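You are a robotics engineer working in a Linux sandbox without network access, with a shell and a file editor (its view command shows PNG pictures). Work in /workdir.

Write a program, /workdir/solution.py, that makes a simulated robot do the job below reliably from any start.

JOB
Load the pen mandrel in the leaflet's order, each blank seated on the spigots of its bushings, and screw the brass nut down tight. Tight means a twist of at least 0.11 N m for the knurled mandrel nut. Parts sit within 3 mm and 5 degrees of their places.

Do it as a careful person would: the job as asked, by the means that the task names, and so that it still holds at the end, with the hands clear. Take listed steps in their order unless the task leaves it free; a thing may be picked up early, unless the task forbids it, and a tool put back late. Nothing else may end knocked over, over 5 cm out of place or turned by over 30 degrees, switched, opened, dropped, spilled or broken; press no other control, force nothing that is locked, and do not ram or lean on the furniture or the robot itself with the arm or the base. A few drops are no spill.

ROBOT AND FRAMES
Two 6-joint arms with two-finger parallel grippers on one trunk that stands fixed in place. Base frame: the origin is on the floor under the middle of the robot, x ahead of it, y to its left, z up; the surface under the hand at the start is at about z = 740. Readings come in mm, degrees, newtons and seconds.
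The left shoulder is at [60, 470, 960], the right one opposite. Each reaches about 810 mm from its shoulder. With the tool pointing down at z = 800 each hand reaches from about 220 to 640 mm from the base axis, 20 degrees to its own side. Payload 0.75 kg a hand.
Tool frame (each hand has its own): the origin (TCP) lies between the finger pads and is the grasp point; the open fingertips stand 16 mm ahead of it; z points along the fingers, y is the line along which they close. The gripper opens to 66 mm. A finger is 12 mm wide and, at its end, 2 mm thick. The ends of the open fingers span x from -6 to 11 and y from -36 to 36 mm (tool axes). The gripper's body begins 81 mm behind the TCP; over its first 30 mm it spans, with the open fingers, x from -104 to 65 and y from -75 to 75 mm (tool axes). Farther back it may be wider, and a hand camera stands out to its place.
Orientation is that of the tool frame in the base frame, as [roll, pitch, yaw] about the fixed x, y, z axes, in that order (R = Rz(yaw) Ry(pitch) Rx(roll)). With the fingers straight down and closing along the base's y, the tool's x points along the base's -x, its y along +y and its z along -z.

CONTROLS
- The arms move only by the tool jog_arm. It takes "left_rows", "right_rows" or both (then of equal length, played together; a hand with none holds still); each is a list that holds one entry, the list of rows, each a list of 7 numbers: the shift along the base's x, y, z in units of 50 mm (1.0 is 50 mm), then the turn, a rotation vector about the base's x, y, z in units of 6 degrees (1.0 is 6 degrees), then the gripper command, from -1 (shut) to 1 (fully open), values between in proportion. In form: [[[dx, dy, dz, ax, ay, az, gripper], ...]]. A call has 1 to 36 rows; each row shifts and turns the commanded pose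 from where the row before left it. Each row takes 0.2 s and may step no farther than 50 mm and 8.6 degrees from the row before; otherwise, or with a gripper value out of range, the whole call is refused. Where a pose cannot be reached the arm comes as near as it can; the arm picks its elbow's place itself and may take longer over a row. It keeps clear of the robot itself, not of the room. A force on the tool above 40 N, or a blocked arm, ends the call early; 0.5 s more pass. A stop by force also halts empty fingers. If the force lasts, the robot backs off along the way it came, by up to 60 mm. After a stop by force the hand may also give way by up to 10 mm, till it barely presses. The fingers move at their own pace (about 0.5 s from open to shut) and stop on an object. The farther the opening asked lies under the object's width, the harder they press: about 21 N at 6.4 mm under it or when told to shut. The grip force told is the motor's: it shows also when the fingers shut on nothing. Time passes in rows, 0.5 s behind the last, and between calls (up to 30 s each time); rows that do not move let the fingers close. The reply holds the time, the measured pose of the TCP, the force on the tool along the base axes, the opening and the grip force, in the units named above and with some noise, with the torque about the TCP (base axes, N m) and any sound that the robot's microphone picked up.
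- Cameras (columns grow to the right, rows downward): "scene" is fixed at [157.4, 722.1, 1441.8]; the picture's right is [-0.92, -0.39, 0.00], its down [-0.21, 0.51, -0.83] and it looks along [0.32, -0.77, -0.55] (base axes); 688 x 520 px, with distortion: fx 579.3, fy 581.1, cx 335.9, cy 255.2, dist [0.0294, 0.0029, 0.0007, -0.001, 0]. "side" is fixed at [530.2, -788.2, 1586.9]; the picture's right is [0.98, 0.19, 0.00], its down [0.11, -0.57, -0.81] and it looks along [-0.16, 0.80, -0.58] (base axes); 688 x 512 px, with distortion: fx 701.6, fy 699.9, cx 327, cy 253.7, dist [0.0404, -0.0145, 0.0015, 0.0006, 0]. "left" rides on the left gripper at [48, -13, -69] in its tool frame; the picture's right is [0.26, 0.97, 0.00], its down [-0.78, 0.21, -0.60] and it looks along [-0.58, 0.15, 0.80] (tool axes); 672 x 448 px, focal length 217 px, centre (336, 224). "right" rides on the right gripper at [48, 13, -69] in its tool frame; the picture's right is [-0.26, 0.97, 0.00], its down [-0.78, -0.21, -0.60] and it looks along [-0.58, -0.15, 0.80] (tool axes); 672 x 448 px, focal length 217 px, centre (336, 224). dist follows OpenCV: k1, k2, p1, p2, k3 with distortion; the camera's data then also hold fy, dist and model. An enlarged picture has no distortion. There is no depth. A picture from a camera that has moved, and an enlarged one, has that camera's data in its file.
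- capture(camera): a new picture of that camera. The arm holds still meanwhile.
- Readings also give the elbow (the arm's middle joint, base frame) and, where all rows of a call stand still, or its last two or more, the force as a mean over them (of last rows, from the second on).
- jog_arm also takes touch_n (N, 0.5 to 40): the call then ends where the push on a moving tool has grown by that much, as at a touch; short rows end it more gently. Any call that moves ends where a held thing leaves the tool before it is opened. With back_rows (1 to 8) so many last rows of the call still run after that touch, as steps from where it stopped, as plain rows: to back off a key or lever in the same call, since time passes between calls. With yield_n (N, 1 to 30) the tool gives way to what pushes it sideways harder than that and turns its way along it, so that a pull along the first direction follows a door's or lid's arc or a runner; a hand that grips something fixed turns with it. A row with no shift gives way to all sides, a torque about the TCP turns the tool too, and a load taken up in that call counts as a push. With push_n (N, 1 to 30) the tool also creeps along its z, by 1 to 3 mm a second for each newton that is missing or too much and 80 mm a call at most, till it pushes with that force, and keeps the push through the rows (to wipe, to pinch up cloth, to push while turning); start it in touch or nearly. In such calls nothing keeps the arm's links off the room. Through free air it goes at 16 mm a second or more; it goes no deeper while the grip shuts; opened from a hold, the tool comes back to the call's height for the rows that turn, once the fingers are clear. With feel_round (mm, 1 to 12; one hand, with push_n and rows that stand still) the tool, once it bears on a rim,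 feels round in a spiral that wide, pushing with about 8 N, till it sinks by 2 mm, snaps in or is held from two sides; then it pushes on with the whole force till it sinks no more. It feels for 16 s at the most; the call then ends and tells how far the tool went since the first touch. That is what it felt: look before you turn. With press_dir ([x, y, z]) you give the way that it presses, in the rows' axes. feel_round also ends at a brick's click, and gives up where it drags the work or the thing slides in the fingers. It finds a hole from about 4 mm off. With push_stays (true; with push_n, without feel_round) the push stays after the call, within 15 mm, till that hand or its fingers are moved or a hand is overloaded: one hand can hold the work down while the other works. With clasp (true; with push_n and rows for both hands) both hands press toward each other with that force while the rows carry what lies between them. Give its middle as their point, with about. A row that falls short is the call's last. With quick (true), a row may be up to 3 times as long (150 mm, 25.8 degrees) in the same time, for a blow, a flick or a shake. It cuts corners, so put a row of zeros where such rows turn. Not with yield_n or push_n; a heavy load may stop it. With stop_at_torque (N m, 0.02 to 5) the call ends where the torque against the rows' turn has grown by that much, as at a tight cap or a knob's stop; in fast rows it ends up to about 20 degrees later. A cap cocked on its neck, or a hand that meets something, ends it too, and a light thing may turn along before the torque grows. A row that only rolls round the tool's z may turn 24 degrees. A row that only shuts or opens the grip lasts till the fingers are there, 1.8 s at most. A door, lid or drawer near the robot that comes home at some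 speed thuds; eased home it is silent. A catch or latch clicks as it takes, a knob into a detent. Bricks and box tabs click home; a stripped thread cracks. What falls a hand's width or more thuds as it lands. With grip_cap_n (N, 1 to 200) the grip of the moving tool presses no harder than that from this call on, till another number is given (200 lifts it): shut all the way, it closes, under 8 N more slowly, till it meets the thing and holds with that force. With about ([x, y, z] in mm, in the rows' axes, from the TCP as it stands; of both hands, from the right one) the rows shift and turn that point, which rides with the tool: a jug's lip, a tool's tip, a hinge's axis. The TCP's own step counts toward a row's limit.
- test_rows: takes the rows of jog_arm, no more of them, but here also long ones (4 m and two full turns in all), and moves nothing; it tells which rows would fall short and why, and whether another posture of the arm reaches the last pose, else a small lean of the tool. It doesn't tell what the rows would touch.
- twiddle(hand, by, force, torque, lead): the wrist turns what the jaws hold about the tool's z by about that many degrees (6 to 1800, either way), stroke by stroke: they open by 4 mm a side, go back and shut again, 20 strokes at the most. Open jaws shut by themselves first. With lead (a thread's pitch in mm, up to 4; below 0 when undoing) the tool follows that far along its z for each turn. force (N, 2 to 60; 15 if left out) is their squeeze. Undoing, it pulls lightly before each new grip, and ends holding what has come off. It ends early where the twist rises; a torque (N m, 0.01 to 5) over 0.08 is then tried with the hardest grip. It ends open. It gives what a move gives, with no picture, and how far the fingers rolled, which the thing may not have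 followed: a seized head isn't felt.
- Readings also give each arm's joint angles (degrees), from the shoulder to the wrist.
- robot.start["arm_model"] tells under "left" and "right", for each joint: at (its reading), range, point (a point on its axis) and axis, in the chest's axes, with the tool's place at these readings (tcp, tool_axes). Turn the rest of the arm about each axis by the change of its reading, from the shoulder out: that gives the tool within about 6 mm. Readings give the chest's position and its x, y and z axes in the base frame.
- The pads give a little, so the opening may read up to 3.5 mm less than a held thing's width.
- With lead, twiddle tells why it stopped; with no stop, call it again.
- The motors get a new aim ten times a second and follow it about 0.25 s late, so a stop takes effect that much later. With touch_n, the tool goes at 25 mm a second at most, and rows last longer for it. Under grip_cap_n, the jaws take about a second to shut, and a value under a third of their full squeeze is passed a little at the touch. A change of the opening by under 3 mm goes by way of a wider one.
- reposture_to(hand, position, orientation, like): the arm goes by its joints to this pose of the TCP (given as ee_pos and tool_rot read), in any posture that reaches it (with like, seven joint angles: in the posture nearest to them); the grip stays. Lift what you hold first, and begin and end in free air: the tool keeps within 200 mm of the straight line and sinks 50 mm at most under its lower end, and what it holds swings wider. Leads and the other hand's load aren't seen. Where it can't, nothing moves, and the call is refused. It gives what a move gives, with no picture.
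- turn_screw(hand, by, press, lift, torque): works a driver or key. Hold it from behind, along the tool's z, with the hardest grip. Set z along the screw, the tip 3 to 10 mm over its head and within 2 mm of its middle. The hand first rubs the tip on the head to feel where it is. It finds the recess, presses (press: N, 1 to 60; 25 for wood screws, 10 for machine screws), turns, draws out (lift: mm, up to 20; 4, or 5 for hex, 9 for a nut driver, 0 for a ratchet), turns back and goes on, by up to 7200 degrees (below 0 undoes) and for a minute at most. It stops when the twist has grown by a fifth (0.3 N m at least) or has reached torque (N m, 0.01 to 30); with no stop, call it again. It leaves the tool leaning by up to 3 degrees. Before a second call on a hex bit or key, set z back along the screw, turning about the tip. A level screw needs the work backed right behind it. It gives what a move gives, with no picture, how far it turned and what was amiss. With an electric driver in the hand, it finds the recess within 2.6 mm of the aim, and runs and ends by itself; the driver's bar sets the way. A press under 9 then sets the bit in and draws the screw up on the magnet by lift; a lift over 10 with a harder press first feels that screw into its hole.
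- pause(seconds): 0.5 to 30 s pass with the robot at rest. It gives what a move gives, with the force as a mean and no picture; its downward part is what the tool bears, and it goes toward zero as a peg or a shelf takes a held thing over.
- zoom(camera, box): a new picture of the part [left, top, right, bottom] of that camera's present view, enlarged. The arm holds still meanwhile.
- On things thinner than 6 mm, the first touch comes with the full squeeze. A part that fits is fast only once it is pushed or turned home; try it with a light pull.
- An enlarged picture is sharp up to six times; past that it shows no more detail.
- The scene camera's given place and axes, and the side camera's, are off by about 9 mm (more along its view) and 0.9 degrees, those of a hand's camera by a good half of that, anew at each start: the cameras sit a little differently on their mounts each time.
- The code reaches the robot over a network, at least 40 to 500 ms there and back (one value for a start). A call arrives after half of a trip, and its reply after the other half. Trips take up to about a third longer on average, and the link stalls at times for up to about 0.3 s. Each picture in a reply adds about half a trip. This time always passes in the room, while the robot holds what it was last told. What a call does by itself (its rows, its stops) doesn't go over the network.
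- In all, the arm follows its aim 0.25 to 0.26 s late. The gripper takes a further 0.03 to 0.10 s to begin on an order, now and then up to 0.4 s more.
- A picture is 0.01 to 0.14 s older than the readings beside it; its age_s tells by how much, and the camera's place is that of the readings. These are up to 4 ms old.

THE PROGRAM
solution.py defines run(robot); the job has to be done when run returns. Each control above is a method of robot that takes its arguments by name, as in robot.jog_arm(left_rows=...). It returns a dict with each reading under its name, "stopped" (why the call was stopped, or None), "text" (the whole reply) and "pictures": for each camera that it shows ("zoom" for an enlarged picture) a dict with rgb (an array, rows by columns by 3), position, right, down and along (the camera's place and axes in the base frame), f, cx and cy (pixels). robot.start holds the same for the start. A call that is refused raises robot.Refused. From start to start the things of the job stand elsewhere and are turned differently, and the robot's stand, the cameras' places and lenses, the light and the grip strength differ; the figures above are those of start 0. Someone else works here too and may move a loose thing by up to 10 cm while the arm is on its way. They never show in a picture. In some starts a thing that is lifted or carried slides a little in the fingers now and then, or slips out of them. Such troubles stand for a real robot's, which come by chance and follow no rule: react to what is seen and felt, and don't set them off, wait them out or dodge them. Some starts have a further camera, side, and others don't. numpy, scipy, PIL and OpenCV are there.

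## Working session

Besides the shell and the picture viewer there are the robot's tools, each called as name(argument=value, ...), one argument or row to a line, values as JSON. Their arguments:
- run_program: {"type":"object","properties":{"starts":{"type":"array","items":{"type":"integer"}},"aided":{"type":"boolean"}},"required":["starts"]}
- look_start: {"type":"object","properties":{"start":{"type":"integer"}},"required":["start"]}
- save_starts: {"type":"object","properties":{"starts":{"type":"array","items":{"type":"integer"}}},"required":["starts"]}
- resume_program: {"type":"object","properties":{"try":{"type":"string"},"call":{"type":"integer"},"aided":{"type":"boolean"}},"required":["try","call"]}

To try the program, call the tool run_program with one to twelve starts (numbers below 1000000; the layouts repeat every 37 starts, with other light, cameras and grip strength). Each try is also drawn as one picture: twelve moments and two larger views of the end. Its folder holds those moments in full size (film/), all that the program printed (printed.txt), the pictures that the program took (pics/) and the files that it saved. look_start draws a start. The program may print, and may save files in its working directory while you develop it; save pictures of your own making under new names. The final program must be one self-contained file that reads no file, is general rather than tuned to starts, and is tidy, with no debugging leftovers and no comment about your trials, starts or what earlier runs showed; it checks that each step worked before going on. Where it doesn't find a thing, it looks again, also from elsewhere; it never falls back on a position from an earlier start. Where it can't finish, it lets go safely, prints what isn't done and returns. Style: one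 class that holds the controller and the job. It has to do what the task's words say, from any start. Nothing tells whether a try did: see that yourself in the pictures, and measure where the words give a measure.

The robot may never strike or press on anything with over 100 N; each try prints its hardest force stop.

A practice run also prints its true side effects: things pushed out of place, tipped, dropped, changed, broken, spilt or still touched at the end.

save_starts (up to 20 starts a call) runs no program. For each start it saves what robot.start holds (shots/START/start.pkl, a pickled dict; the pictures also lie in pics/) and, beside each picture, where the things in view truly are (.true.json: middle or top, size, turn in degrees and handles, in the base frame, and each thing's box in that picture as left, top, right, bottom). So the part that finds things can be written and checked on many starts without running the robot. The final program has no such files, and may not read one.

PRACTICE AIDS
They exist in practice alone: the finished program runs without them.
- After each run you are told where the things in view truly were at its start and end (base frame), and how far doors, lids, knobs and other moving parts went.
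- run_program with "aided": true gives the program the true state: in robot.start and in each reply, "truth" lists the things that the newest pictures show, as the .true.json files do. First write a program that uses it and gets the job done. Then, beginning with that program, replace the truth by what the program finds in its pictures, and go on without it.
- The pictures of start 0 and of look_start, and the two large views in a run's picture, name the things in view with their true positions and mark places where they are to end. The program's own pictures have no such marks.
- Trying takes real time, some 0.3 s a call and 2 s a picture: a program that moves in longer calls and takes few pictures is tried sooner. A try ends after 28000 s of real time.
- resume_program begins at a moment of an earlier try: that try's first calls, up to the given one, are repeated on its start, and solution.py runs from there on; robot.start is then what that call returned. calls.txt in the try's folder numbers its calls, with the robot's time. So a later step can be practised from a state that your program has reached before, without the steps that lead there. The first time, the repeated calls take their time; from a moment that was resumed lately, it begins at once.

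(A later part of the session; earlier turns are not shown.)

```bash
cd /workdir; cat src/00_head.py src/05_init.py src/10_arm.py src/20_move.py
```

```text
"""Loads the pen mandrel in the leaflet's order and screws the brass nut down tight.

Lengths are in millimetres and angles in degrees. The hand cameras survey the table and calibrate the arms; each
part is found by fitting its outline to enlarged pictures, threaded on the rod by sight and checked in its seat.
"""
from itertools import product
from types import SimpleNamespace as Record

import cv2
import numpy as np
from scipy import ndimage, optimize, spatial
from scipy.spatial.transform import Rotation

HANDS = ("left", "right")
SIDE = {"left": 1, "right": -1}
OTHER = {"left": "right", "right": "left"}
X, Y, Z = UPRIGHT = np.eye(3)

# The arm: upper arm with its offset, forearm, wrist to TCP; the joints' working ranges and friction bands.
UPPER, FOREARM, HAND = np.array([59.55, 0.0, 300.0]), 300.0, 199.7
TOOL_AXES = np.array([[0.0, 0, 1], [0, 1, 0], [-1, 0, 0]])
JOINT_RANGE = np.array([[-120, 120], [-90, 66], [34, 168], [-165, 165], [15, 119], [-165, 165]])
FRICTION = np.array([0.43, 0.62, 0.52, 0.35, 0.25, 0.38])

# The gripper in its tool frame: a finger as planes (y counted outward from its pad), the body as boxes.
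FULL_OPEN = 66.0
PAD = np.array([2.0, 0.0, 10.0])
FINGER = np.array([[0, -1, -0.06, -1.0], [0, 0.94, 0.34, 7.5], [0, 1, 0, 26], [-0.92, 0, 0.4, 9.2],
                   [0.94, 0, 0.34, 12.5], [1, 0, 0, 31], [0, 0, 1, 16], [0, 0, -1, 75]])
BODY = np.array([[[-24, -78, -100], [20, 78, -72]], [[-38, -45, -160], [32, 45, -85]],
                 [[-104, -23, -145], [-35, 23, -93]], [[20, -27, -112], [66, 27, -68]]])
CORNERS = np.array([corner for box in BODY for corner in product(*box.T)])
STAND = np.array([167.0, 0.0, 985.0])  # the hands stay ahead of this x or above this z

# The table, the map of it, and the poses (x, y, z, heading, lean) from which the left hand surveys it.
TABLE = 740.0
MAP_CORNER, MAP_CELLS, CELL = np.array([150.0, -480.0]), (320, 480), 2.0
SURVEY = [(300, 340, 1030, 20, -10), (450, 330, 1020, -50, 0), (460, 200, 1020, 10, 10), (380, 170, 1010, -115, 0),
          (270, 220, 1060, 0, 30), (240, 90, 1010, 10, -5), (370, 40, 1015, -10, 15), (300, -20, 1010, -105, 20),
          (320, 150, 1010, -50, -15)]
PARK = (260, 460, 1110, 0, 0)

# The mandrel and the peg boards, with heights over the table.
PLATE, BOARD, PEGS = (70, 90, 8), (200, 60, 18), (-72, -24, 24, 72)
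COLLAR_TOP, PEG_TOP, ROD_LENGTH, ROD_RADIUS, THREAD, PITCH = 30.0, 40.0, 171.0, 3.0, 11.0, 1.0


def turn(vector):
    """The matrix of a rotation vector."""
    return cv2.Rodrigues(np.radians(np.asarray(vector, float)))[0]


def turn_of(matrix):
    """The rotation vector of a matrix."""
    return np.degrees(Rotation.from_matrix(matrix).as_rotvec())


def norm(vectors):
    return np.linalg.norm(vectors, axis=-1)


def unit(vectors):
    return vectors / np.maximum(norm(vectors), 1e-9)[..., None]


def angle(a, b):
    return np.degrees(np.arctan2(norm(np.cross(a, b)), np.sum(a * b, -1)))


def swing(a, b):
    """The shortest rotation that takes one direction to another."""
    return turn(unit(np.cross(a, b)) * angle(a, b))


def level(heading):
    """The level unit vector with this heading."""
    return np.array([np.cos(np.radians(heading)), np.sin(np.radians(heading)), 0.0])


def heading_of(vector):
    return np.degrees(np.arctan2(vector[1], vector[0]))


def attitude(heading, lean=0.0):
    """Tool axes with the fingers leaning from straight down toward the heading, the camera behind them."""
    return turn(Z * heading) @ turn(Y * (90 - lean)) @ TOOL_AXES


def solid(profile, bore=0.0, square=False, **facts):
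    """A round or square solid with this profile of (radius, height) pairs, and the points of its edges."""
    profile = np.array(profile, float)
    low, high = profile[[0, -1], 1]
    mouths = [(bore + 0.5, low), (bore, low + 0.5), (bore, high - 0.5), (bore + 0.5, high)] if bore else []
    points, tangents = [], []
    for radius, height in mouths + ([] if square else list(profile)):
        spokes = np.array([level(heading) for heading in np.linspace(0, 360, int(radius * 6) + 8, endpoint=False)])
        points.append(radius * spokes + height * Z)
        tangents.append(np.cross(Z, spokes))
    if square:
        corners = np.array([[-1, 1, 0], [1, 1, 0], [1, 1, 0], [-1, 1, 0]]) * profile[0, 0]
        corners[:, 2] = low, low, high, high
        for quarter, a, b in ((turn(Z * 90 * n), *corners[i:i + 2]) for n in range(4) for i in range(3)):
            points.append(np.linspace(a, b, int(norm(b - a)))[1:-1] @ quarter)
            tangents.append(np.tile(unit(b - a) @ quarter, (len(points[-1]), 1)))
    walls = [(r0, z0, z1) for (r0, z0), (r1, z1) in zip(profile, profile[1:]) if r0 == r1 and not square]
    return Record(profile=profile, bore=bore, square=square, walls=walls, low=low, high=high,
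                  radius=profile[:, 0].max(), points=np.vstack(points), tangents=np.vstack(tangents), **facts)


# Each part: its colour, the stretch of its axis that is gripped, and the stretch that counts in the stack.
SHAPES = {
    "spacer": solid([(7.15, -7), (7.5, -6.65), (7.5, 6.65), (7.15, 7)], 3.3,
                    colour="grey", grip=(-7, 7), stack=(-7, 7), sided=False),
    "end bushing": solid([(7.4, -9), (7.8, -8.6), (7.8, 1.6), (7.4, 2), (4.8, 2), (4.8, 7.5), (4.2, 9)], 3.3,
                         colour="grey", grip=(-9, 2), stack=(-9, 2), sided=True),
    "middle bushing": solid([(4.2, -12.5), (4.8, -11), (4.8, -5.5), (7.4, -5.5), (7.8, -5.1), (7.8, 5.1), (7.4, 5.5),
                             (4.8, 5.5), (4.8, 11), (4.2, 12.5)], 3.3,
                            colour="grey", grip=(-5.5, 5.5), stack=(-5.5, 5.5), sided=False),
    "purple blank": solid([(9.95, -26), (9.95, 26)], 5.2, True,
                          colour="purple", grip=(-26, 26), stack=(-26, 26), sided=False),
    "yellow blank": solid([(9.95, -22), (9.95, 22)], 5.2, True,
                          colour="yellow", grip=(-22, 22), stack=(-22, 22), sided=False),
    "washer": solid([(10.1, -2.5), (10.5, -2.1), (10.5, 2.1), (10.1, 2.5)], 3.3,
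                    colour="grey", grip=(-2.5, 2.5), stack=(-2.5, 2.5), sided=False),
    "nut": solid([(7, -8), (7, -3), (11.9, -3), (11.9, 7.2), (11.4, 8)], 2.9,
                 colour="yellow", grip=(-3, 8), stack=(-8, 8), sided=True),
}
SIZE_GIVE = 0.01
ROD_FOOT = solid([(17, -20), (17, -9), (9, -9), (9, -0.4), (8.6, 0), (ROD_RADIUS, 0), (ROD_RADIUS, 40)])

UPTURNED_BUSHING = solid(SHAPES["end bushing"].profile[::-1] * [1, -1], 3.3, grip=(-2, 9), stack=(-2, 9), sided=True)

# The leaflet's order from the collar up, each part shaped as it stands there.
ORDER = [(kind, SHAPES[kind]) for kind in ("spacer", "end bushing", "purple blank", "middle bushing", "yellow blank")]
ORDER += [("end bushing", UPTURNED_BUSHING)] + [(kind, SHAPES[kind]) for kind in ("spacer", "washer", "nut")]
LEANS = (-140, -80, -70, -60, -50, -30, -15, 0, 8, 15, 22, 30, 35, 40, 50, 60, 70, 80, 140)
STEEPEST = 40  # leaning farther, the gripper's body would meet the table
APPROACH, HOVER, RELAY_COST = 50.0, 42.0, 2.5
SPIGOT, ATTEMPTS = 7.0, 10
NUT_GRIP, TIGHT = 10.5, 0.13  # the TCP's height over the nut's middle; the torque to reach, in N m


class MandrelLoader:
    """The controller of both arms and the job."""

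    def __init__(self, robot):
        self.robot = robot
        self.reading = robot.start
        self.errors = {hand: np.zeros(12) for hand in HANDS}
        self.aim = {hand: self.joints(hand) for hand in HANDS}
        self.trim = {hand: np.zeros(6) for hand in HANDS}
        self.sagging = {hand: True for hand in HANDS}
        self.opening = {hand: FULL_OPEN for hand in HANDS}
        self.creep = {hand: Record(moved=np.zeros(6), way=np.zeros(6), extra=np.zeros(6)) for hand in HANDS}
        self.held = {hand: None for hand in HANDS}
        self.loose, self.loaded, self.boards, self.surveys = [], [], [], []
        self.mandrel, self.clutter, self.relief = None, np.zeros((0, 3)), np.zeros(MAP_CELLS)
        self.mounts = {}
        for hand in HANDS:
            view, (place, axes) = self.view_of(hand, robot.start["pictures"][hand]), self.read_pose(hand)
            self.mounts[hand] = Record(place=(view.place - place) @ axes, axes=axes.T @ view.axes,
                                       f=view.f, centre=view.centre, rgb=view.rgb)

    # ---------------------------------------------------------------- kinematics

    @staticmethod
    def shoulder(hand):
        return np.array([60.0, 470.0 * SIDE[hand], 960.0])

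    def forward(self, hand, joints):
        """Place and axes of the tool for six joint angles (counted alike for both arms)."""
        base = turn(Z * joints[0])
        forearm = base @ turn(Y * (joints[1] + joints[2] - 90))
        wrist = self.shoulder(hand) + base @ turn(Y * joints[1]) @ UPPER + FOREARM * forearm[:, 0]
        axes = forearm @ turn(X * joints[3]) @ turn(Y * joints[4]) @ turn(X * joints[5]) @ TOOL_AXES
        return wrist + HAND * axes[:, 2], axes

    def inverse(self, hand, place, axes, limits=JOINT_RANGE):
        """The joint angles of a pose, or None where it lies out of reach or beyond the limits."""
        wrist = place - HAND * axes[:, 2] - self.shoulder(hand)
        upper, bend = norm(UPPER), np.arctan2(UPPER[0], UPPER[2])
        cosine = (wrist @ wrist - upper ** 2 - FOREARM ** 2) / (2 * upper * FOREARM)
        if abs(cosine) > 1:
            return None
        elbow = np.arccos(cosine)
        lift = np.arctan2(norm(wrist[:2]), wrist[2]) - np.arctan2(FOREARM * np.sin(elbow), upper + FOREARM * cosine)
        arm = np.array([heading_of(wrist), np.degrees(lift - bend), np.degrees(elbow + bend)])
        m = (turn(Z * arm[0]) @ turn(Y * (arm[1] + arm[2] - 90))).T @ axes @ TOOL_AXES.T
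        joints = np.r_[arm, np.degrees([np.arctan2(m[1, 0], -m[2, 0]), np.arccos(np.clip(m[0, 0], -1, 1)),
                                        np.arctan2(m[0, 1], m[0, 2])])]
        return joints if ((joints >= limits[:, 0]) & (joints <= limits[:, 1])).all() else None

    def jacobian(self, hand, joints, point):
        """Shift of a point that rides on the tool, and the tool's turn, for one degree of each joint."""
        place, axes = self.forward(hand, joints)
        columns = []
        for step in np.eye(6) * 0.01:
            p, r = self.forward(hand, joints + step)
            columns.append(np.r_[p - place + (r - axes) @ point, turn_of(r @ axes.T)] / 0.01)
        return np.array(columns).T

    def read_joints(self, hand):
        joints = np.delete(self.reading[hand + "_joint angles"], 2)
        return joints * [-SIDE[hand], 1, 1, -SIDE[hand], 1, -SIDE[hand]]

    def read_pose(self, hand):
        axes = Rotation.from_euler("xyz", self.reading[hand + "_tool_rot"], degrees=True).as_matrix()
        return np.array(self.reading[hand + "_ee_pos"]), axes

    def corrected(self, hand, joints, place, axes, offsets):
        """Where a frame that is read to ride on the hand truly is, given the joints' offsets."""
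        read_place, read_axes = self.forward(hand, joints)
        true_place, true_axes = self.forward(hand, joints + offsets)
        change = true_axes @ read_axes.T
        return true_place + change @ (place - read_place), change @ axes

    def pose(self, hand):
        """The true place and axes of the tool."""
        return self.corrected(hand, self.read_joints(hand), *self.read_pose(hand), self.errors[hand][:6])

    def where(self, hand, point=PAD):
        """Where a point of the tool truly is."""
        place, axes = self.pose(hand)
        return place + axes @ point

    def joints(self, hand):
        """The true joint angles."""
        rough = self.read_joints(hand) + self.errors[hand][:6]
        fine = self.inverse(hand, *self.pose(hand), JOINT_RANGE + [-15, 15])
        return rough if fine is None or np.abs(fine - rough).max() > 0.5 else fine

    # ---------------------------------------------------------------- moving

    def call(self, name, **arguments):
        reply = getattr(self.robot, name)(**arguments)
        if "left_ee_pos" in reply:
            self.reading = reply
        return reply

    def sag(self, hand, joints):
        """How far the joints hang past their command; from its first stop on, the robot makes up for the weight."""
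        upper, forearm = np.sin(np.radians([joints[1] + 11, joints[1] + joints[2]])) * self.sagging[hand]
        return self.trim[hand] + [0, 0.9 * upper + 0.65 * forearm, 0.4 * forearm, 0, 0, 0]

    def command(self, hand, joints):
        """The pose to command for these true joint angles."""
        return self.forward(hand, joints - self.sag(hand, joints) - self.errors[hand][:6])

    def retrim(self, hand, change):
        """Takes note that the standing command means joint angles that differ so much from those assumed."""
        self.trim[hand], self.aim[hand] = self.trim[hand] + change, self.aim[hand] + change

    def rows_between(self, hand, start, goal, pace):
        """Rows that take the joints evenly from one set of true angles to another."""
        count = 1
        while True:
            poses = [self.command(hand, joints) for joints in np.linspace(start, goal, count + 1)]
            rows = np.array([[*((p1 - p0) / 50), *(turn_of(r1 @ r0.T) / 6)]
                             for (p0, r0), (p1, r1) in zip(poses, poses[1:])])
            excess = max(norm(rows[:, :3]).max() / 0.8, norm(rows[:, 3:]).max() / 1.35,
                         np.abs(goal - start).max() / count / 9) / pace
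            if excess <= 1:
                return rows.tolist()
            count = int(count * excess) + 1

    def play(self, hand, path, pace=1.0, rest=0, **options):
        """Commands a path of true joint angles. Tells whether a torque ended it; any other stop is a trouble."""
        rows = []
        for goal in path:
            rows += self.rows_between(hand, self.aim[hand], goal, pace)
            self.aim[hand] = goal
        rows += [[0.0] * 6] * rest
        grip = float(np.clip(2 * self.opening[hand] / FULL_OPEN - 1, -1, 1))
        for first in range(0, len(rows), 36):
            reply = self.call("jog_arm", **{hand + "_rows": [[row + [grip] for row in rows[first:first + 36]]]},
                              **options)
            if reply["stopped"] or "out of reach" in reply["text"]:
                self.aim[hand], self.trim[hand] = self.joints(hand), np.zeros(6)
                self.sagging[hand] &= not reply["stopped"]
                if "torque grew" in reply["text"]:
                    return True
                raise RuntimeError(f"the {hand} arm stopped: {reply['stopped'] or 'out of reach'}")
        return False

    def set_opening(self, hand, width, **options):
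        self.opening[hand] = min(width, FULL_OPEN)
        self.play(hand, [], rest=1, **options)
        return self.reading[hand + "_width"]

    def take_up_slack(self, hand):
        """In free air each joint rests within its friction band of the command: keeps the known command there."""
        lag = self.aim[hand] - self.joints(hand)
        self.retrim(hand, np.clip(lag, -FRICTION, FRICTION) - lag)

    def rise(self, hand, height):
        """Moves the hand straight up by so much (or down), as far as the arm reaches."""
        self.take_up_slack(hand)
        (place, axes), path = self.forward(hand, self.aim[hand]), []
        for share in np.linspace(0, 1, int(abs(height) / 15) + 2)[1:]:
            joints = self.inverse(hand, place + share * height * Z, axes, JOINT_RANGE + [-5, 5])
            if joints is None:
                break
            path.append(joints)
        self.play(hand, path)
        self.take_up_slack(hand)

    def nudge(self, hand, point, target, axes, care=1.0):
        """One short step of a point of the tool to a target, made against the joints' friction.

        A big joint jumps when it breaks loose, so the more care is asked, the more the wrist does in its stead.
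        """
        joints, creep = self.joints(hand), self.creep[hand]
        weights = np.array([2.0, 2.0, 1.0, 1.0, 1.0, 0.5])
        slopes = self.jacobian(hand, joints, point) * weights[:, None]
        miss = np.r_[target - self.where(hand, point), turn_of(axes @ self.pose(hand)[1].T)] * weights
        options = []
        for used in product((False, True), repeat=3):
            columns = slopes * np.r_[used, 1, 1, 1]
            step = np.linalg.solve(columns.T @ columns + 0.3 * np.eye(6), columns.T @ miss)
            jumps = np.where(step * creep.moved > 0.02, 0.08, 0.22)[:3] * used * norm(slopes.T)[:3]
            options.append((np.sum((miss - slopes @ step) ** 2) + care * np.sum(jumps ** 2), step))
        step = min(options, key=lambda option: option[0])[1]
        way = np.sign(step) * (np.abs(step) > 0.07)
        creep.extra *= way == creep.way
        resting = np.clip(self.aim[hand] - joints, -0.4 * FRICTION, 0.4 * FRICTION)
        self.play(hand, [joints + np.where(way == 0, resting, step + way * (FRICTION + creep.extra))])
        after = self.joints(hand)
        creep.moved, creep.way = after - joints, way
        going = creep.moved * way > np.maximum(0.1, 0.5 * np.abs(step))
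        self.retrim(hand, going * 0.6 * (after + way * FRICTION - self.aim[hand]))
        creep.extra = ~going * np.minimum(creep.extra + 0.3 * FRICTION, 2 * FRICTION)

    def land(self, hand, point, target, axes):
        """Lowers a point of the tool gently until it is near a target or bears. Returns how far short it is."""
        return self.glide(hand, point, target, axes, step=2, within=2, patience=4)

    def glide(self, hand, point, target, axes, step=3.0, within=0.7, patience=7):
        """Takes a point of the tool up or down to a target in short steps. Returns how far short it was stopped."""
        way, stalled = np.sign(target[2] - self.where(hand, point)[2]), 0
        for _ in range(int(abs(target[2] - self.where(hand, point)[2]) / step) + 5 + patience):
            place = self.where(hand, point)
            miss = target - place
            if way * miss[2] < max(within, 1) and norm(miss[:2]) < within or stalled >= patience:
                break
            aside = miss[:2] * 6 / max(norm(miss[:2]), 6)
            rise = np.clip(miss[2] if abs(miss[2]) < 2 else 0.7 * miss[2], -step, step)
            self.nudge(hand, point, place + np.r_[aside, rise], axes, 1.0 if abs(miss[2]) < 2.5 * step else 0.1)
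            stalled = (stalled + 1) * (way * miss[2] > 1.5 and way * (self.where(hand, point) - place)[2] < 0.4)
        return way * (target[2] - self.where(hand, point)[2])
```

```bash
cd /workdir; cat src/30_calib.py src/40_fit.py src/50_map.py
```

```text
    # ---------------------------------------------------------------- cameras

    def view_of(self, hand, picture):
        """A hand camera's picture with its true place and axes."""
        left, _, right = np.linalg.svd(np.stack([picture["right"], picture["down"], picture["along"]], 1))
        view = Record(hand=hand, rgb=np.asarray(picture["rgb"]), f=picture["f"], joints=self.read_joints(hand),
                      centre=np.array([picture["cx"], picture["cy"]]) - 0.5, read_pose=self.read_pose(hand),
                      read=(np.array(picture["position"], float), left @ right), width=self.reading[hand + "_width"])
        return self.place_view(view)

    def place_view(self, view):
        errors = self.errors[view.hand]
        view.place, view.axes = self.camera_pose(view, errors)
        view.pose = self.corrected(view.hand, view.joints, *view.read_pose, errors[:6])
        return view

    def camera_pose(self, view, errors):
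        place, axes = view.read
        tool = view.read_pose[1]
        return self.corrected(view.hand, view.joints, place + tool @ errors[6:9],
                              turn(tool @ errors[9:]) @ axes, errors[:6])

    def capture(self, hand):
        return self.view_of(hand, self.call("capture", camera=hand)["pictures"][hand])

    def camera_at(self, hand, place, axes, width=FULL_OPEN):
        """The hand's camera with the tool at this true pose, without a picture."""
        mount, errors = self.mounts[hand], self.errors[hand]
        return Record(place=place + axes @ (mount.place + errors[6:9]), axes=axes @ turn(errors[9:]) @ mount.axes,
                      f=mount.f, centre=mount.centre, rgb=mount.rgb, pose=(place, axes), width=width)

    def zoom(self, hand, point, span):
        """An enlarged picture that shows about this many millimetres around a point."""
        camera = self.camera_at(hand, *self.pose(hand))
        size = 2 * camera.centre + 1
        spread = self.project(camera, point + span / 2 * np.r_[np.eye(3), -np.eye(3)])
        half = size / 2 * np.clip(np.max(np.ptp(spread, axis=0) / size), 1 / 6, 0.9)
        middle = np.clip(self.project(camera, point) + 0.5, half, size - half)
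        box = [float(edge) for edge in np.r_[middle - half, middle + half]]
        return self.view_of(hand, self.call("zoom", camera=hand, box=box)["pictures"]["zoom"])

    @staticmethod
    def project(view, points):
        local = (points - view.place) @ view.axes
        return view.centre + view.f * local[..., :2] / np.maximum(local[..., 2:], 1.0)

    @staticmethod
    def rays(view, pixels):
        flat = (np.asarray(pixels, float) - view.centre) / view.f
        return unit(np.concatenate([flat, np.ones_like(flat[..., :1])], -1)) @ view.axes.T

    # ---------------------------------------------------------------- self-calibration

    def match_features(self, views):
        """Pairs of rays (in camera axes) that show the same feature in two views."""
        sift, features, pairs = cv2.SIFT_create(700, contrastThreshold=0.012, enable_precise_upscale=True), [], []
        for view in views:
            grey = cv2.cvtColor(view.rgb, cv2.COLOR_RGB2GRAY)
            grey = np.clip(grey * (200 / np.percentile(grey, 97)), 0, 255).astype(np.uint8)
            away_from_fingers = cv2.erode((cv2.blur(grey, (5, 5)) > 45).astype(np.uint8), np.ones((5, 5)))
            points, codes = sift.detectAndCompute(grey, away_from_fingers)
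            features.append((self.rays(view, [point.pt for point in points]), unit(np.sqrt(codes))))
        for i, first in enumerate(views):
            for j, second in enumerate(views[:i]):
                (a, codes_a), (b, codes_b) = features[i], features[j]
                likeness = codes_a @ codes_b.T
                likeness[np.abs(unit(np.cross(second.place - first.place, a)) @ b.T) > 0.16] = 0
                best = likeness.argmax(1)
                top = -np.partition(-likeness, 1, axis=1)[:, :2]
                good = (1 - top[:, 0] < 0.55 * (1 - top[:, 1])) & (likeness.argmax(0)[best] == np.arange(len(a)))
                a, b = a[good] @ first.axes, b[best[good]] @ second.axes
                if len(a) < 15 or norm(second.place - first.place) < 30:
                    continue
                _, fits = cv2.findEssentialMat(a[:, :2] / a[:, 2:], b[:, :2] / b[:, 2:], np.eye(3),
                                               cv2.RANSAC, 0.99, 0.004)
                if fits is not None and fits.sum() >= 12:
                    fits = fits[:, 0] > 0
                    pairs.append(np.c_[np.tile([i, j], (fits.sum(), 1)), a[fits], b[fits]][:60])
        return np.concatenate(pairs)

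    def calibrate(self, views):
        """Finds the joints' offsets and the cameras' mounts that make the rays to shared features meet."""
        pairs = self.match_features(views)
        i, j = pairs[:, :2].astype(int).T
        spread = np.tile([0.5, 0.4, 0.5, 1.5, 1.5, 2.0, 6, 6, 8, 0.6, 0.6, 0.6], 2)

        def misses(errors):
            poses = [self.camera_pose(v, errors[:12] if v.hand == "left" else errors[12:]) for v in views]
            places, axes = (np.array(column) for column in zip(*poses))
            a, b = np.einsum("nij,nj->ni", axes[i], pairs[:, 2:5]), np.einsum("nij,nj->ni", axes[j], pairs[:, 5:])
            base = unit(places[j] - places[i])
            return (np.cross(a, b) * base).sum(1) / np.hypot(norm(np.cross(a, base)), norm(np.cross(b, base)))

        errors = np.zeros(24)
        for scale in (0.03, 0.015, 0.008, 0.004, 0.002, 0.0015, 0.0015):
            miss = misses(errors)
            slopes = np.stack([misses(errors + step) - miss for step in np.eye(24) * 0.01], 1) / 0.01
            weighted = slopes.T / (scale ** 2 + miss ** 2) / 20
            errors -= np.linalg.solve(weighted @ slopes + np.diag(spread ** -2), weighted @ miss + errors / spread ** 2)
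        for hand, found in zip(HANDS, errors.reshape(2, 12)):
            self.aim[hand] = self.aim[hand] + found[:6] - self.errors[hand][:6]
            self.errors[hand] = found
        for view in views:
            self.place_view(view)
        return np.degrees(np.median(np.abs(misses(errors))))

    # ---------------------------------------------------------------- fitting outlines

    @staticmethod
    def behind_fingers(view, points, margin=0.7):
        """Which of these points the hand's own fingers hide from its camera."""
        place, axes = view.pose
        hidden = np.zeros(points.shape[:-1], bool)
        for side in (-1, 1):
            far, near = ((((p - place) @ axes) * [1, side, 1] - Y * view.width / 2) @ FINGER[:, :3].T
                         - FINGER[:, 3] - margin for p in (points, view.place))
            crossing = far / (far - near + 1e-9)
            enters = np.where(far > 0, np.where(near > 0, 9, crossing), 0).max(-1)
            hidden |= enters < np.where((far <= 0) & (near > 0), crossing, 1).min(-1)
        return hidden

    @staticmethod
    def inside(shape, points):
        radial, heights = norm(points[..., :2]), points[..., 2]
        reach = np.abs(points[..., :2]).max(-1) if shape.square else radial
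        outer = np.minimum(*(np.interp(heights + d, *shape.profile.T[::-1], 0, 0) for d in (-0.1, 0.1)))
        bore = shape.bore + np.clip(np.abs(heights) - shape.high + 0.5, 0, 0.5) if shape.bore else -1
        return (reach < outer - 0.1) & (radial > bore + 0.05)

    def outline(self, shape, place, axes, view):
        """The edges of a solid that a view shows: points in the room, their pixels and the edges' normals there."""
        eye = (view.place - place) @ axes
        points, tangents = [shape.points], [shape.tangents]
        for (radius, low, high), side in product(shape.walls, (-1, 1)):
            heights = np.linspace(low, high, min(int(high - low) * 2 + 3, 60))[1:-1, None]
            spoke = level(heading_of(eye) + side * np.degrees(np.arccos(min(radius / norm(eye[:2]), 1))))
            points.append(radius * spoke + heights * Z)
            tangents.append(np.tile(Z, (len(heights), 1)))
        points, tangents = np.vstack(points), np.vstack(tangents)
        sight = points[:, None] + unit(eye - points)[:, None] * np.geomspace(0.4, 40, 14)[:, None]
        world = place + points @ axes.T
        pixels = self.project(view, world)
        seen = ~self.inside(shape, sight).any(1) & ~self.behind_fingers(view, world) & self.framed(view, pixels)
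        along = unit(self.project(view, world[seen] + 0.1 * tangents[seen] @ axes.T) - pixels[seen])
        return world[seen], pixels[seen], along[:, ::-1] * [-1, 1]

    @staticmethod
    def framed(view, pixels, margin=2):
        return ((pixels > margin) & (pixels < np.array(view.rgb.shape[1::-1]) - margin)).all(-1)

    @staticmethod
    def edges(view):
        """Strength and doubled direction of the edges in a picture, evened out against their surroundings."""
        if not hasattr(view, "edges"):
            image = cv2.GaussianBlur(np.log(view.rgb.astype(np.float32) + 15), (0, 0), 1.0)
            gx, gy = cv2.Sobel(image, -1, 1, 0), cv2.Sobel(image, -1, 0, 1)
            xx, yy, xy = (gx * gx).sum(2), (gy * gy).sum(2), (gx * gy).sum(2)
            scale = 0.5 * (xx + yy) + cv2.GaussianBlur(xx + yy, (0, 0), 2.5) + 8 * np.median(xx + yy) + 1e-6
            view.edges = np.dstack([xx - yy, 2 * xy]) / scale[..., None]
            view.soft_edges = cv2.GaussianBlur(view.edges, (0, 0), 2)
        return view.edges

    @staticmethod
    def sample(image, pixels):
        return cv2.remap(image, pixels.astype(np.float32), None, cv2.INTER_LINEAR)

    def response(self, edges, pixels, normals):
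        """How well the edges at these pixels (rows of them, one column for each normal) agree with the normals."""
        doubled = np.c_[normals[:, 0] ** 2 - normals[:, 1] ** 2, 2 * normals[:, 0] * normals[:, 1]]
        return (self.sample(edges, pixels) * doubled).sum(2)

    def spot(self, shape, place, axes, view, reach):
        """Searches this far round a place for where the outline agrees best with a view: (score, place)."""
        self.edges(view)
        distance, best = norm(place - view.place), (0.0, place)
        step = 4 * distance ** 2 / view.f / max(shape.radius, shape.high)
        span = int(reach * view.f / distance / 3) + 1
        shifts = np.mgrid[-span:span + 1, -span:span + 1].reshape(2, -1).T * 3
        for depth in np.arange(-int(reach / step), int(reach / step) + 1) * step:
            start = place + depth * unit(place - view.place)
            _, pixels, normals = self.outline(shape, start, axes, view)
            if len(pixels) > 20:
                scores = self.response(view.soft_edges, pixels[::2] + shifts[:, None], normals[::2]).mean(1)
                if scores.max() > best[0]:
                    ray = self.rays(view, self.project(view, start) + shifts[scores.argmax()])
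                    best = scores.max(), view.place + (distance + depth) * ray
        return best

    def fit(self, shape, places, axes, views, tilt=0.01, shift=8.0, prior=None):
        """Draws a solid's outline from where each view shows it onto the nearest edges.

        It may turn, and shift from the prior place, by about so much; its size and each view's aim may be a little off.
        """
        across = [UPRIGHT * 1.01 - np.outer(*[unit(p - view.place)] * 2) for p, view in zip(places, views)]
        place = np.linalg.solve(sum(across), sum(a @ p for a, p in zip(across, places)))
        aims = [self.project(view, p) - self.project(view, place) for p, view in zip(places, views)]
        moved = np.r_[np.zeros(3) if prior is None else place - prior, np.zeros(4), np.ravel(aims)]
        give = np.repeat([0.003 * view.f if len(views) > 1 else 0.01 for view in views], 2)
        stiffness = np.diag(np.r_[np.broadcast_to(shift, 3), np.broadcast_to(tilt, 3), SIZE_GIVE, give] ** -2.0)
        for width in (5, 4, 3, 3, 2, 2, 1.5, 1.5, 1, 1, 1):
            normal, pull, scores = stiffness.copy(), -stiffness @ moved, np.zeros(len(views))
            offsets = np.linspace(-2.5, 2.5, 21) * width
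            for i, view in enumerate(views):
                world, pixels, normals = self.outline(shape, place, axes, view)
                if len(pixels) < 20:
                    continue
                spokes, own = world - place, slice(7 + 2 * i, 9 + 2 * i)
                drawn = self.project(view, world + moved[6] * spokes) + moved[own]
                found = self.response(self.edges(view), drawn + offsets[:, None, None] * normals, normals)
                weights = np.maximum(found, 0) ** 4 * np.exp(-0.5 * (offsets[:, None] / width) ** 2)
                total = weights.sum(0) + 1e-9
                slopes = np.zeros((len(moved), len(pixels)))
                slopes[own] = normals.T
                for row, motion in enumerate([*UPRIGHT, *(np.cross(np.radians(a), spokes) for a in UPRIGHT), spokes]):
                    slopes[row] = ((self.project(view, world + 0.01 * motion) - pixels) * normals).sum(1) / 0.01
                weighted = slopes * total / (total + 0.1) / (2 * width) ** 2
                normal += weighted @ slopes.T
                pull += weighted @ (offsets @ weights / total)
                scores[i] = found[10].mean()
            step = 1.3 * np.linalg.solve(normal, pull)
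            moved, place, axes = moved + step, place + step[:3], turn(step[3:6]) @ axes
        return Record(shape=shape, place=place, axes=axes, score=scores.mean(), size=moved[6])

    def find(self, shape, place, postures, views, reach, keep=1, **options):
        """Spots a solid near a place in each of these postures, fits the likeliest and returns the best."""
        tries = [([self.spot(shape, place, axes, view, reach) for view in views], axes) for axes in postures]
        tries.sort(key=lambda spots: -sum(score for score, _ in spots[0]))
        fits = [self.fit(shape, [p for _, p in spots], axes, views, **options) for spots, axes in tries[:keep]]
        return max(fits, key=lambda found: found.score)

    # ---------------------------------------------------------------- mapping the table

    @staticmethod
    def ground(cells, height=TABLE):
        """The points over these cells of the map."""
        cells = np.asarray(cells, float)
        return np.concatenate([MAP_CORNER + CELL * cells, np.broadcast_to(height, cells.shape[:-1])[..., None]], -1)

    def colours(self, view):
        """Layers of a wide picture: what is in sight at all, and which colour it has compared with the bare table."""
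        logs = np.log(cv2.GaussianBlur(view.rgb.astype(np.float32), (0, 0), 0.6) + 8)
        tones = np.dstack([logs.mean(2), logs[..., 0] - logs[..., 1], logs[..., 1] - logs[..., 2]])
        rays = self.rays(view, np.stack(np.meshgrid(*(np.arange(1.5, n, 4) for n in logs.shape[1::-1])), -1))
        clear = (rays[..., 2] < -0.35) & ~self.behind_fingers(view, view.place + 200 * rays, 4)
        floor = view.place + rays * ((TABLE - view.place[2]) / np.minimum(rays[..., 2:], -0.1))
        samples = tones[1::4, 1::4][clear & (np.abs(floor[..., :2] - [430, 50]) < [130, 350]).all(-1)]
        bare = samples[norm((samples - np.median(samples, 0))[:, 1:]) < 0.12]
        bright, red, yellow = np.moveaxis(tones - np.median(bare, 0), 2, 0)
        warm = red + yellow
        seen = clear.repeat(4, 0).repeat(4, 1)
        layers = dict(seen=seen, bare=(warm < 0.07) & (red < 0.1) & (bright > -0.45),
                      plate=np.clip(-warm / 0.1, 0, 1) * (bright < -0.1), purple=(red > 0.3) & (yellow < 0.1),
                      wood=(np.abs(red - 0.42) < 0.2) & (np.abs(yellow - 0.53) < 0.2),
                      yellow=(yellow > 0.6) & (yellow > 1.8 * red),
                      grey=((warm > 0.08) | (bright < -0.7)) & (red < 0.28) & (yellow < 0.33))
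        return {name: (layer * seen).astype(np.float32) for name, layer in layers.items()}

    def votes(self, views, name, height):
        """For each cell at this height, the share of the views that see it in this colour."""
        total = np.zeros((*MAP_CELLS, 2), np.float32)
        for view in views:
            lens = np.array([[view.f, 0, view.centre[0]], [0, view.f, view.centre[1]], [0, 0, 1]])
            plane = np.c_[CELL * Y, CELL * X, np.r_[MAP_CORNER, height] - view.place]
            total += cv2.warpPerspective(cv2.merge([view.layers[name], view.layers["seen"]]),
                                         lens @ view.axes.T @ plane, MAP_CELLS[::-1],
                                         flags=cv2.INTER_LINEAR | cv2.WARP_INVERSE_MAP)
        return total[..., 0] / np.maximum(total[..., 1], 2.5), total[..., 1]

    def rectangles(self, votes, size, count):
        """The best rectangles of this size in a map of votes."""
        along = np.mgrid[-56:57, -56:57].transpose(1, 2, 0) * CELL
        best, headings = np.full(MAP_CELLS, -1.0), np.zeros(MAP_CELLS)
        for heading in range(-90, 90, 2):
            out = (np.abs(along @ turn(Z * heading)[:2, :2]) - np.divide(size[:2], 2)).max(-1)
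            inner, outer = np.clip(0.5 - out / CELL, 0, 1), (out > 0) & (out < 8)
            score = cv2.filter2D(votes, -1, inner / inner.sum() - 0.6 * outer / outer.sum())
            headings[score > best] = heading
            best = np.maximum(best, score)
        found = []
        for _ in range(count):
            cell = np.unravel_index(best.argmax(), MAP_CELLS)
            found.append(Record(place=self.ground(cell), axes=turn(Z * headings[cell]), size=size, score=best[cell]))
            offsets = (self.ground(np.stack(np.indices(MAP_CELLS), -1)) - found[-1].place) @ found[-1].axes
            best[(np.abs(offsets[..., :2]) < np.multiply(size[:2], 0.9)).all(-1)] = -1
        return found

    def blobs(self, views):
        """Small things of the parts' colours, the clearest first."""
        found = []
        heights = TABLE + np.arange(6, 50, 4)
        for colour in ("purple", "yellow", "grey"):
            votes = np.array([self.votes(views, colour, height)[0] for height in heights])
            size = 1.8 if colour == "grey" else 3.0
            contrast = ndimage.gaussian_filter(votes, (0.5, size, size)) - 0.8 * ndimage.gaussian_filter(
                votes, (0.5, 3.5 * size, 3.5 * size))
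            peaks = (contrast == ndimage.maximum_filter(contrast, (23, 13, 13))) & (contrast > 0.3)
            for layer, *cell in np.argwhere(peaks):
                found.append(Record(colour=colour, place=self.ground(cell, heights[layer]),
                                    strength=contrast[layer, cell[0], cell[1]]))
        return sorted(found, key=lambda blob: -blob.strength)

    def heights(self, views):
        """A map of how high things may stand: space is free where a camera saw the bare table through it."""
        bare, _ = self.votes(views, "bare", TABLE)
        standing = np.maximum.accumulate(cv2.blur(bare, (5, 5)) > 0.6, axis=0)
        heights = np.zeros(MAP_CELLS, np.float32)
        for height in np.r_[6:60:6, 60:120:10, 120:280:20]:
            bare, seen = self.votes(views, "bare", TABLE + height)
            standing &= (bare < 0.1) & (seen > 1.5)
            heights[standing] = height + 6
        heights = cv2.morphologyEx(heights, cv2.MORPH_OPEN, np.ones((3, 3)))
        for row in range(1, len(heights)):
            heights[row] = np.minimum(heights[row], np.maximum(heights[row - 1], 40) + 2.5 * CELL)
        return heights
```

```bash
cd /workdir; cat src/60_room.py src/70_stock.py
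```

```text
    # ---------------------------------------------------------------- keeping clear

    @staticmethod
    def skin(part):
        return part.place + part.shape.points[::4] @ part.axes.T

    @staticmethod
    def slab(thing):
        """Points on a rectangular thing, a little under its top."""
        grid = np.meshgrid(*(np.linspace(-n / 2, n / 2, n // 5 + 1) for n in thing.size[:2]), [thing.size[2] - 4])
        return thing.place + np.stack(grid, -1).reshape(-1, 3) @ thing.axes.T

    @staticmethod
    def post(foot, top, radius):
        ring = radius * np.array([level(heading) for heading in range(0, 360, 60)])
        return (np.linspace(foot, top, int(norm(top - foot) / 4) + 2)[:, None] + ring).reshape(-1, 3)

    def obstacles(self, around=None, without=None, rod=True):
        """Points on all that stands on the table."""
        clouds = [self.clutter, *(self.skin(part) for part in self.loose + self.loaded if part is not without)]
        for board in self.boards:
            feet = [board.place + along * board.axes[:, 0] for along in PEGS]
            clouds += [self.slab(board), *(self.post(foot + BOARD[2] * Z, foot + PEG_TOP * Z, 3.5) for foot in feet
                                           if without is None or norm((without.place - foot)[:2]) > 9)]
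        if self.mandrel:
            collar = self.mandrel.collar
            clouds += [self.slab(self.mandrel), collar + ROD_FOOT.points[::3]]
            clouds += [self.post(collar, self.mandrel.tip, ROD_RADIUS)] * rod
        cloud = np.vstack(clouds)
        return cloud if around is None else cloud[norm(cloud[:, :2] - around[:2]) < 260]

    def clearance(self, hand, joints, width, cloud, load=None):
        """The least gap between these points or the table and the arm, its fingers and what they hold."""
        place, axes = self.forward(hand, joints)
        local = (cloud - place) @ axes
        corners = place + CORNERS @ axes.T
        gaps = [40.0, corners[:, 2].min() - TABLE - 5, norm(np.maximum(corners - STAND, 0)[:, ::2]).min()]
        near = local[norm(local + 60 * Z) < 170]
        if len(near):
            folded = np.c_[near[:, 0], np.abs(near[:, 1]) - width / 2, near[:, 2]]
            gaps.append((folded @ FINGER[:, :3].T - FINGER[:, 3]).max(1).min())
            gaps += [norm(near - np.clip(near, *box)).min() - 3 for box in BODY]
            if load:
                inside = (near - load.place) @ load.axes
                gaps.append(norm(inside - Z * np.clip(inside[:, 2:], load.shape.low, load.shape.high)).min()
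                            - 1.2 * load.shape.radius)
        tall = cloud[cloud[:, 2] > TABLE + 70]
        wrist = place - HAND * axes[:, 2]
        elbow = self.shoulder(hand) + turn(Z * joints[0]) @ turn(Y * joints[1]) @ UPPER
        for end in (wrist + 50 * axes[:, 2], elbow) if len(tall) else ():
            shares = np.clip((tall - wrist) @ (end - wrist) / norm(end - wrist) ** 2, 0, 1)
            gaps.append(norm(tall - wrist - shares[:, None] * (end - wrist)).min() - 50)
        return min(gaps)

    def raised(self, hand, joints, height, inward):
        """The joints with the hand lifted to a height and drawn toward the shoulder, as far as that needs."""
        place, axes = self.forward(hand, joints)
        toward = unit((self.shoulder(hand) - place) * [1, 1, 0])
        place[2] = max(place[2], height)
        for way in range(inward, 200, 20):
            found = self.inverse(hand, place + way * toward, axes, JOINT_RANGE + np.outer([0, 0, 0, 1, 1, 1], [-20, 20]))
            if found is not None and found[2] > JOINT_RANGE[2, 0] + 10:
                return np.clip(found, *JOINT_RANGE.T)
        return joints

    def travel(self, hand, goal):
        """Takes the arm to these joint angles by the first way that keeps well clear of everything."""
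        if self.mandrel and SIDE[hand] * self.pose(OTHER[hand])[0][1] > 60 - PARK[1] and not self.held[OTHER[hand]]:
            self.park(OTHER[hand])
        self.follow(hand, goal)

    def follow(self, hand, goal):
        start, cloud, width = self.joints(hand), self.obstacles(), self.reading[hand + "_width"]
        ends = [(self.forward(hand, q)[0], self.clearance(hand, q, width, cloud, self.held[hand])) for q in (start, goal)]
        detours = [(0, 0), (880, 0), (1030, 0), (880, 60), (1050, 60), (1090, 120)]
        best = None
        for up, down in sorted(product(range(len(detours)), repeat=2), key=sum):
            path = [start, self.raised(hand, start, *detours[up]), self.raised(hand, goal, *detours[down]), goal]
            spare = 0.0
            for joints in np.vstack([np.linspace(a, b, int(np.abs((b - a) / [2, 2, 2, 5, 5, 8]).max()) + 1,
                                                 endpoint=False) for a, b in zip(path, path[1:])]):
                place = self.forward(hand, joints)[0]
                wanted = min(22, *(gap - 2 + 0.15 * norm(place - end) for end, gap in ends))
                floor = min(TABLE + 90, *(end[2] - 5 for end, _ in ends))
                spare = min(spare, place[2] - floor, self.clearance(hand, joints, width, cloud, self.held[hand]) - wanted)
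                if best and spare <= best[0]:
                    break
            if best is None or spare > best[0]:
                best = spare, path
            if spare == 0:
                break
        if best[0] < -12:
            raise RuntimeError(f"no clear way for the {hand} arm")
        self.retrim(hand, -self.trim[hand])
        self.play(hand, [joints for joints in best[1][1:3] for _ in range(2)] + [goal], rest=2)
        self.take_up_slack(hand)

    def station(self, hand, pose):
        """The joint angles of a survey or parking pose, mirrored for the right hand."""
        x, y, z, heading, lean = pose
        return self.inverse(hand, np.array([x, y * SIDE[hand], z], float), attitude(heading * SIDE[hand], lean))

    def park(self, hand):
        self.follow(hand, self.station(hand, PARK))

    # ---------------------------------------------------------------- taking stock

    def stations(self, hand):
        """The joint angles from which a hand looks over the table, somewhat other ones for each further survey."""
        change = min(len(self.surveys), 1) * np.r_[18 * level(140 * len(self.surveys))[:2], 10, 0, 0]
        poses = [(self.station(hand, pose + change), self.station(hand, pose)) for pose in SURVEY]
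        return [usual if varied is None else varied for varied, usual in poses]

    def survey(self):
        """Looks over the whole table with both hands, and finds the mandrel, the loose parts and all else."""
        views = []
        for hand in HANDS:
            self.park(OTHER[hand])
            self.set_opening(hand, FULL_OPEN)
            for joints in self.stations(hand):
                self.travel(hand, joints)
                views.append(self.capture(hand))
        if not self.mandrel and self.calibrate(views) > 0.15:
            raise RuntimeError("the pictures of the table do not agree")
        self.chart(views)
        self.take_stock(self.blobs(views))
        self.surveys.append(len(self.loaded))

    def chart(self, views):
        for view in views:
            view.layers = self.colours(view)
        self.relief = self.heights(views)
        self.boards = [board for board in self.rectangles(self.votes(views, "wood", TABLE + BOARD[2])[0], BOARD, 4)
                       if board.score > 0.66]
        if not self.mandrel:
            plate = self.rectangles(self.votes(views, "plate", TABLE + PLATE[2])[0], PLATE, 1)[0]
            plate.collar = plate.place + COLLAR_TOP * Z
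            plate.tip, plate.seen = plate.collar + ROD_LENGTH * Z, False
            self.mandrel = plate
        self.loose = []
        self.note_clutter()

    def note_clutter(self):
        """Turns the map of heights into points, but for the things whose shape is known."""
        ground, relief = self.ground(np.stack(np.indices(MAP_CELLS), -1)), self.relief.copy()
        for thing in [self.mandrel, *self.boards]:
            relief[(np.abs((ground - thing.place) @ thing.axes)[..., :2] < np.divide(thing.size[:2], 2) + 8).all(-1)] = 0
        for part in self.loose:
            for along in np.linspace(part.shape.low, part.shape.high, 4):
                relief[norm((ground - part.place - along * part.axes[:, 2])[..., :2]) < part.shape.radius + 10] = 0
        relief = cv2.morphologyEx(relief, cv2.MORPH_OPEN, np.ones((4, 4)))[::3, ::3]
        lower = cv2.erode(relief, np.ones((3, 3)))
        self.clutter = np.vstack([ground[::3, ::3][(relief > height - 4) & (lower <= height + 4)] + height * Z
                                  for height in range(8, 280, 8)])

    def sights(self, camera, places):
        """How good a camera's view of each of these places is; nought where something is in the way."""
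        rays = unit(camera.place - places)
        steps = places[:, None] + rays[:, None] * np.arange(30, 280, 6)[:, None]
        cells = np.clip((steps[..., :2] - MAP_CORNER) / CELL, 0, np.subtract(MAP_CELLS, 1)).astype(int)
        blocked = (steps[..., 2] < TABLE + cv2.dilate(self.relief, np.ones((5, 5)))[cells[..., 0], cells[..., 1]]).any(1)
        by_rod = (norm((steps - self.mandrel.tip)[..., :2]) < 14) & (steps[..., 2] < self.mandrel.tip[2] + 10)
        blocked |= by_rod.any(1) & (norm((places - self.mandrel.tip)[:, :2]) > 5)
        free = self.framed(camera, self.project(camera, places), 40) & ~self.behind_fingers(camera, places, 7)
        slant = np.exp(-((angle(rays, Z) - 30) / 25) ** 2)
        return free * np.where(blocked, 0.1, 1) * slant * (300 / norm(camera.place - places)) ** 2

    def inspect(self, places, spans):
        """Enlarged pictures of each place, from two of the survey's poses that lie well apart."""
        stations = [(hand, joints) for hand in HANDS[::-1] for joints in self.stations(hand)]
        cameras = [self.camera_at(hand, *self.forward(hand, joints)) for hand, joints in stations]
        merit = np.array([self.sights(camera, places) for camera in cameras])
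        rays = np.array([camera.place - places for camera in cameras])
        first = merit.argmax(0)
        second = (merit * np.minimum(angle(rays, rays[first, range(len(places))]), 40) ** 2).argmax(0)
        views = [[] for _ in places]
        for number, (hand, joints) in enumerate(stations):
            wanted = np.flatnonzero((first == number) | (second == number))
            if len(wanted):
                self.travel(hand, joints)
            for i in wanted:
                views[i].append(self.zoom(hand, places[i], spans[i]))
        return views

    @staticmethod
    def postures(shape, tilts):
        """The ways in which a part can rest with its axis so far from the vertical."""
        return [turn(Z * heading) @ turn(Y * tilt) for tilt in tilts if shape.sided or tilt <= 90
                for heading in range(0, (90 if shape.square else 1) if tilt % 180 == 0 else
                                     180 if tilt == 90 and not shape.sided else 360, 15)]

    def support(self, place):
        """The height of the table, board or plate under a place."""
        return TABLE + max([thing.size[2] for thing in [self.mandrel, *self.boards] if (
            np.abs((place - thing.place) @ thing.axes)[:2] < np.divide(thing.size[:2], 2) + 2).all()], default=0)

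    def identify(self, blob, views):
        """The best fits of the kinds of part that have the blob's colour: standing or lying, else askew."""
        found = []
        for groups in ([(0,), (180,), (90,)], [(25, 45, 65, 115, 135, 155)]):
            for (kind, shape), tilts in product(SHAPES.items(), groups):
                if shape.colour != blob.colour or not self.postures(shape, tilts) or kind == "washer" and tilts[0] > 30:
                    continue
                part = self.find(shape, blob.place, self.postures(shape, tilts), views, max(0.7 * shape.high, 10),
                                 keep=2, tilt=8)
                part.kind, part.gap = kind, self.skin(part)[:, 2].min() - self.support(part.place)
                part.merit = part.score - 0.1 * min((part.gap / 6) ** 2, 1 if part.gap > 0 else 4)
                found.append(part)
            if max(part.score for part in found) > 0.52 or blob.strength < 0.55:
                break
        return found

    def take_stock(self, blobs):
        """Tells the parts among the blobs by enlarged pictures, and measures the mandrel."""
        mandrel = self.mandrel
        screws = mandrel.place + np.array(list(product((-25, 25), (-35, 35), [0]))) @ mandrel.axes.T
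        blobs = [blob for blob in blobs if norm((blob.place - mandrel.collar)[:2]) > 18
                 and norm((blob.place - screws)[:, :2]).min() > 5 and blob.place[0] < 690 and abs(blob.place[1]) < 440]
        missing = [kind for kind, _ in ORDER[len(self.loaded):]]
        for batch in (blobs[:len(missing) + 2], blobs[len(missing) + 2:len(missing) + 10]):
            if not missing or not batch:
                break
            views = self.inspect(np.array([blob.place for blob in batch] + [mandrel.collar] * (not mandrel.seen)),
                                 [50 if blob.colour == "grey" else 80 for blob in batch] + [60])
            if not mandrel.seen:
                foot = self.find(ROD_FOOT, mandrel.collar, [UPRIGHT], views[-1], 10)
                mandrel.collar, mandrel.tip, mandrel.seen = foot.place, foot.place + ROD_LENGTH * Z, True
            things = []
            for blob, pair in zip(batch, views):
                fits = sorted(self.identify(blob, pair), key=lambda part: -part.merit)
                if all(norm(fits[0].place - other.place) > 9 for other in self.loose + [thing[0] for thing in things]):
                    things.append(fits)
            table = [[next((part for part in fits if part.kind == kind and part.merit > 0.38), None)
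                      for kind in missing] for fits in things]
            merits = np.array([[part.merit if part else 0 for part in row] for row in table]).reshape(-1, len(missing))
            for row, column in zip(*optimize.linear_sum_assignment(merits, maximize=True)):
                if table[row][column]:
                    self.loose.append(self.upright(table[row][column]))
                    missing.remove(self.loose[-1].kind)
        self.note_clutter()
```

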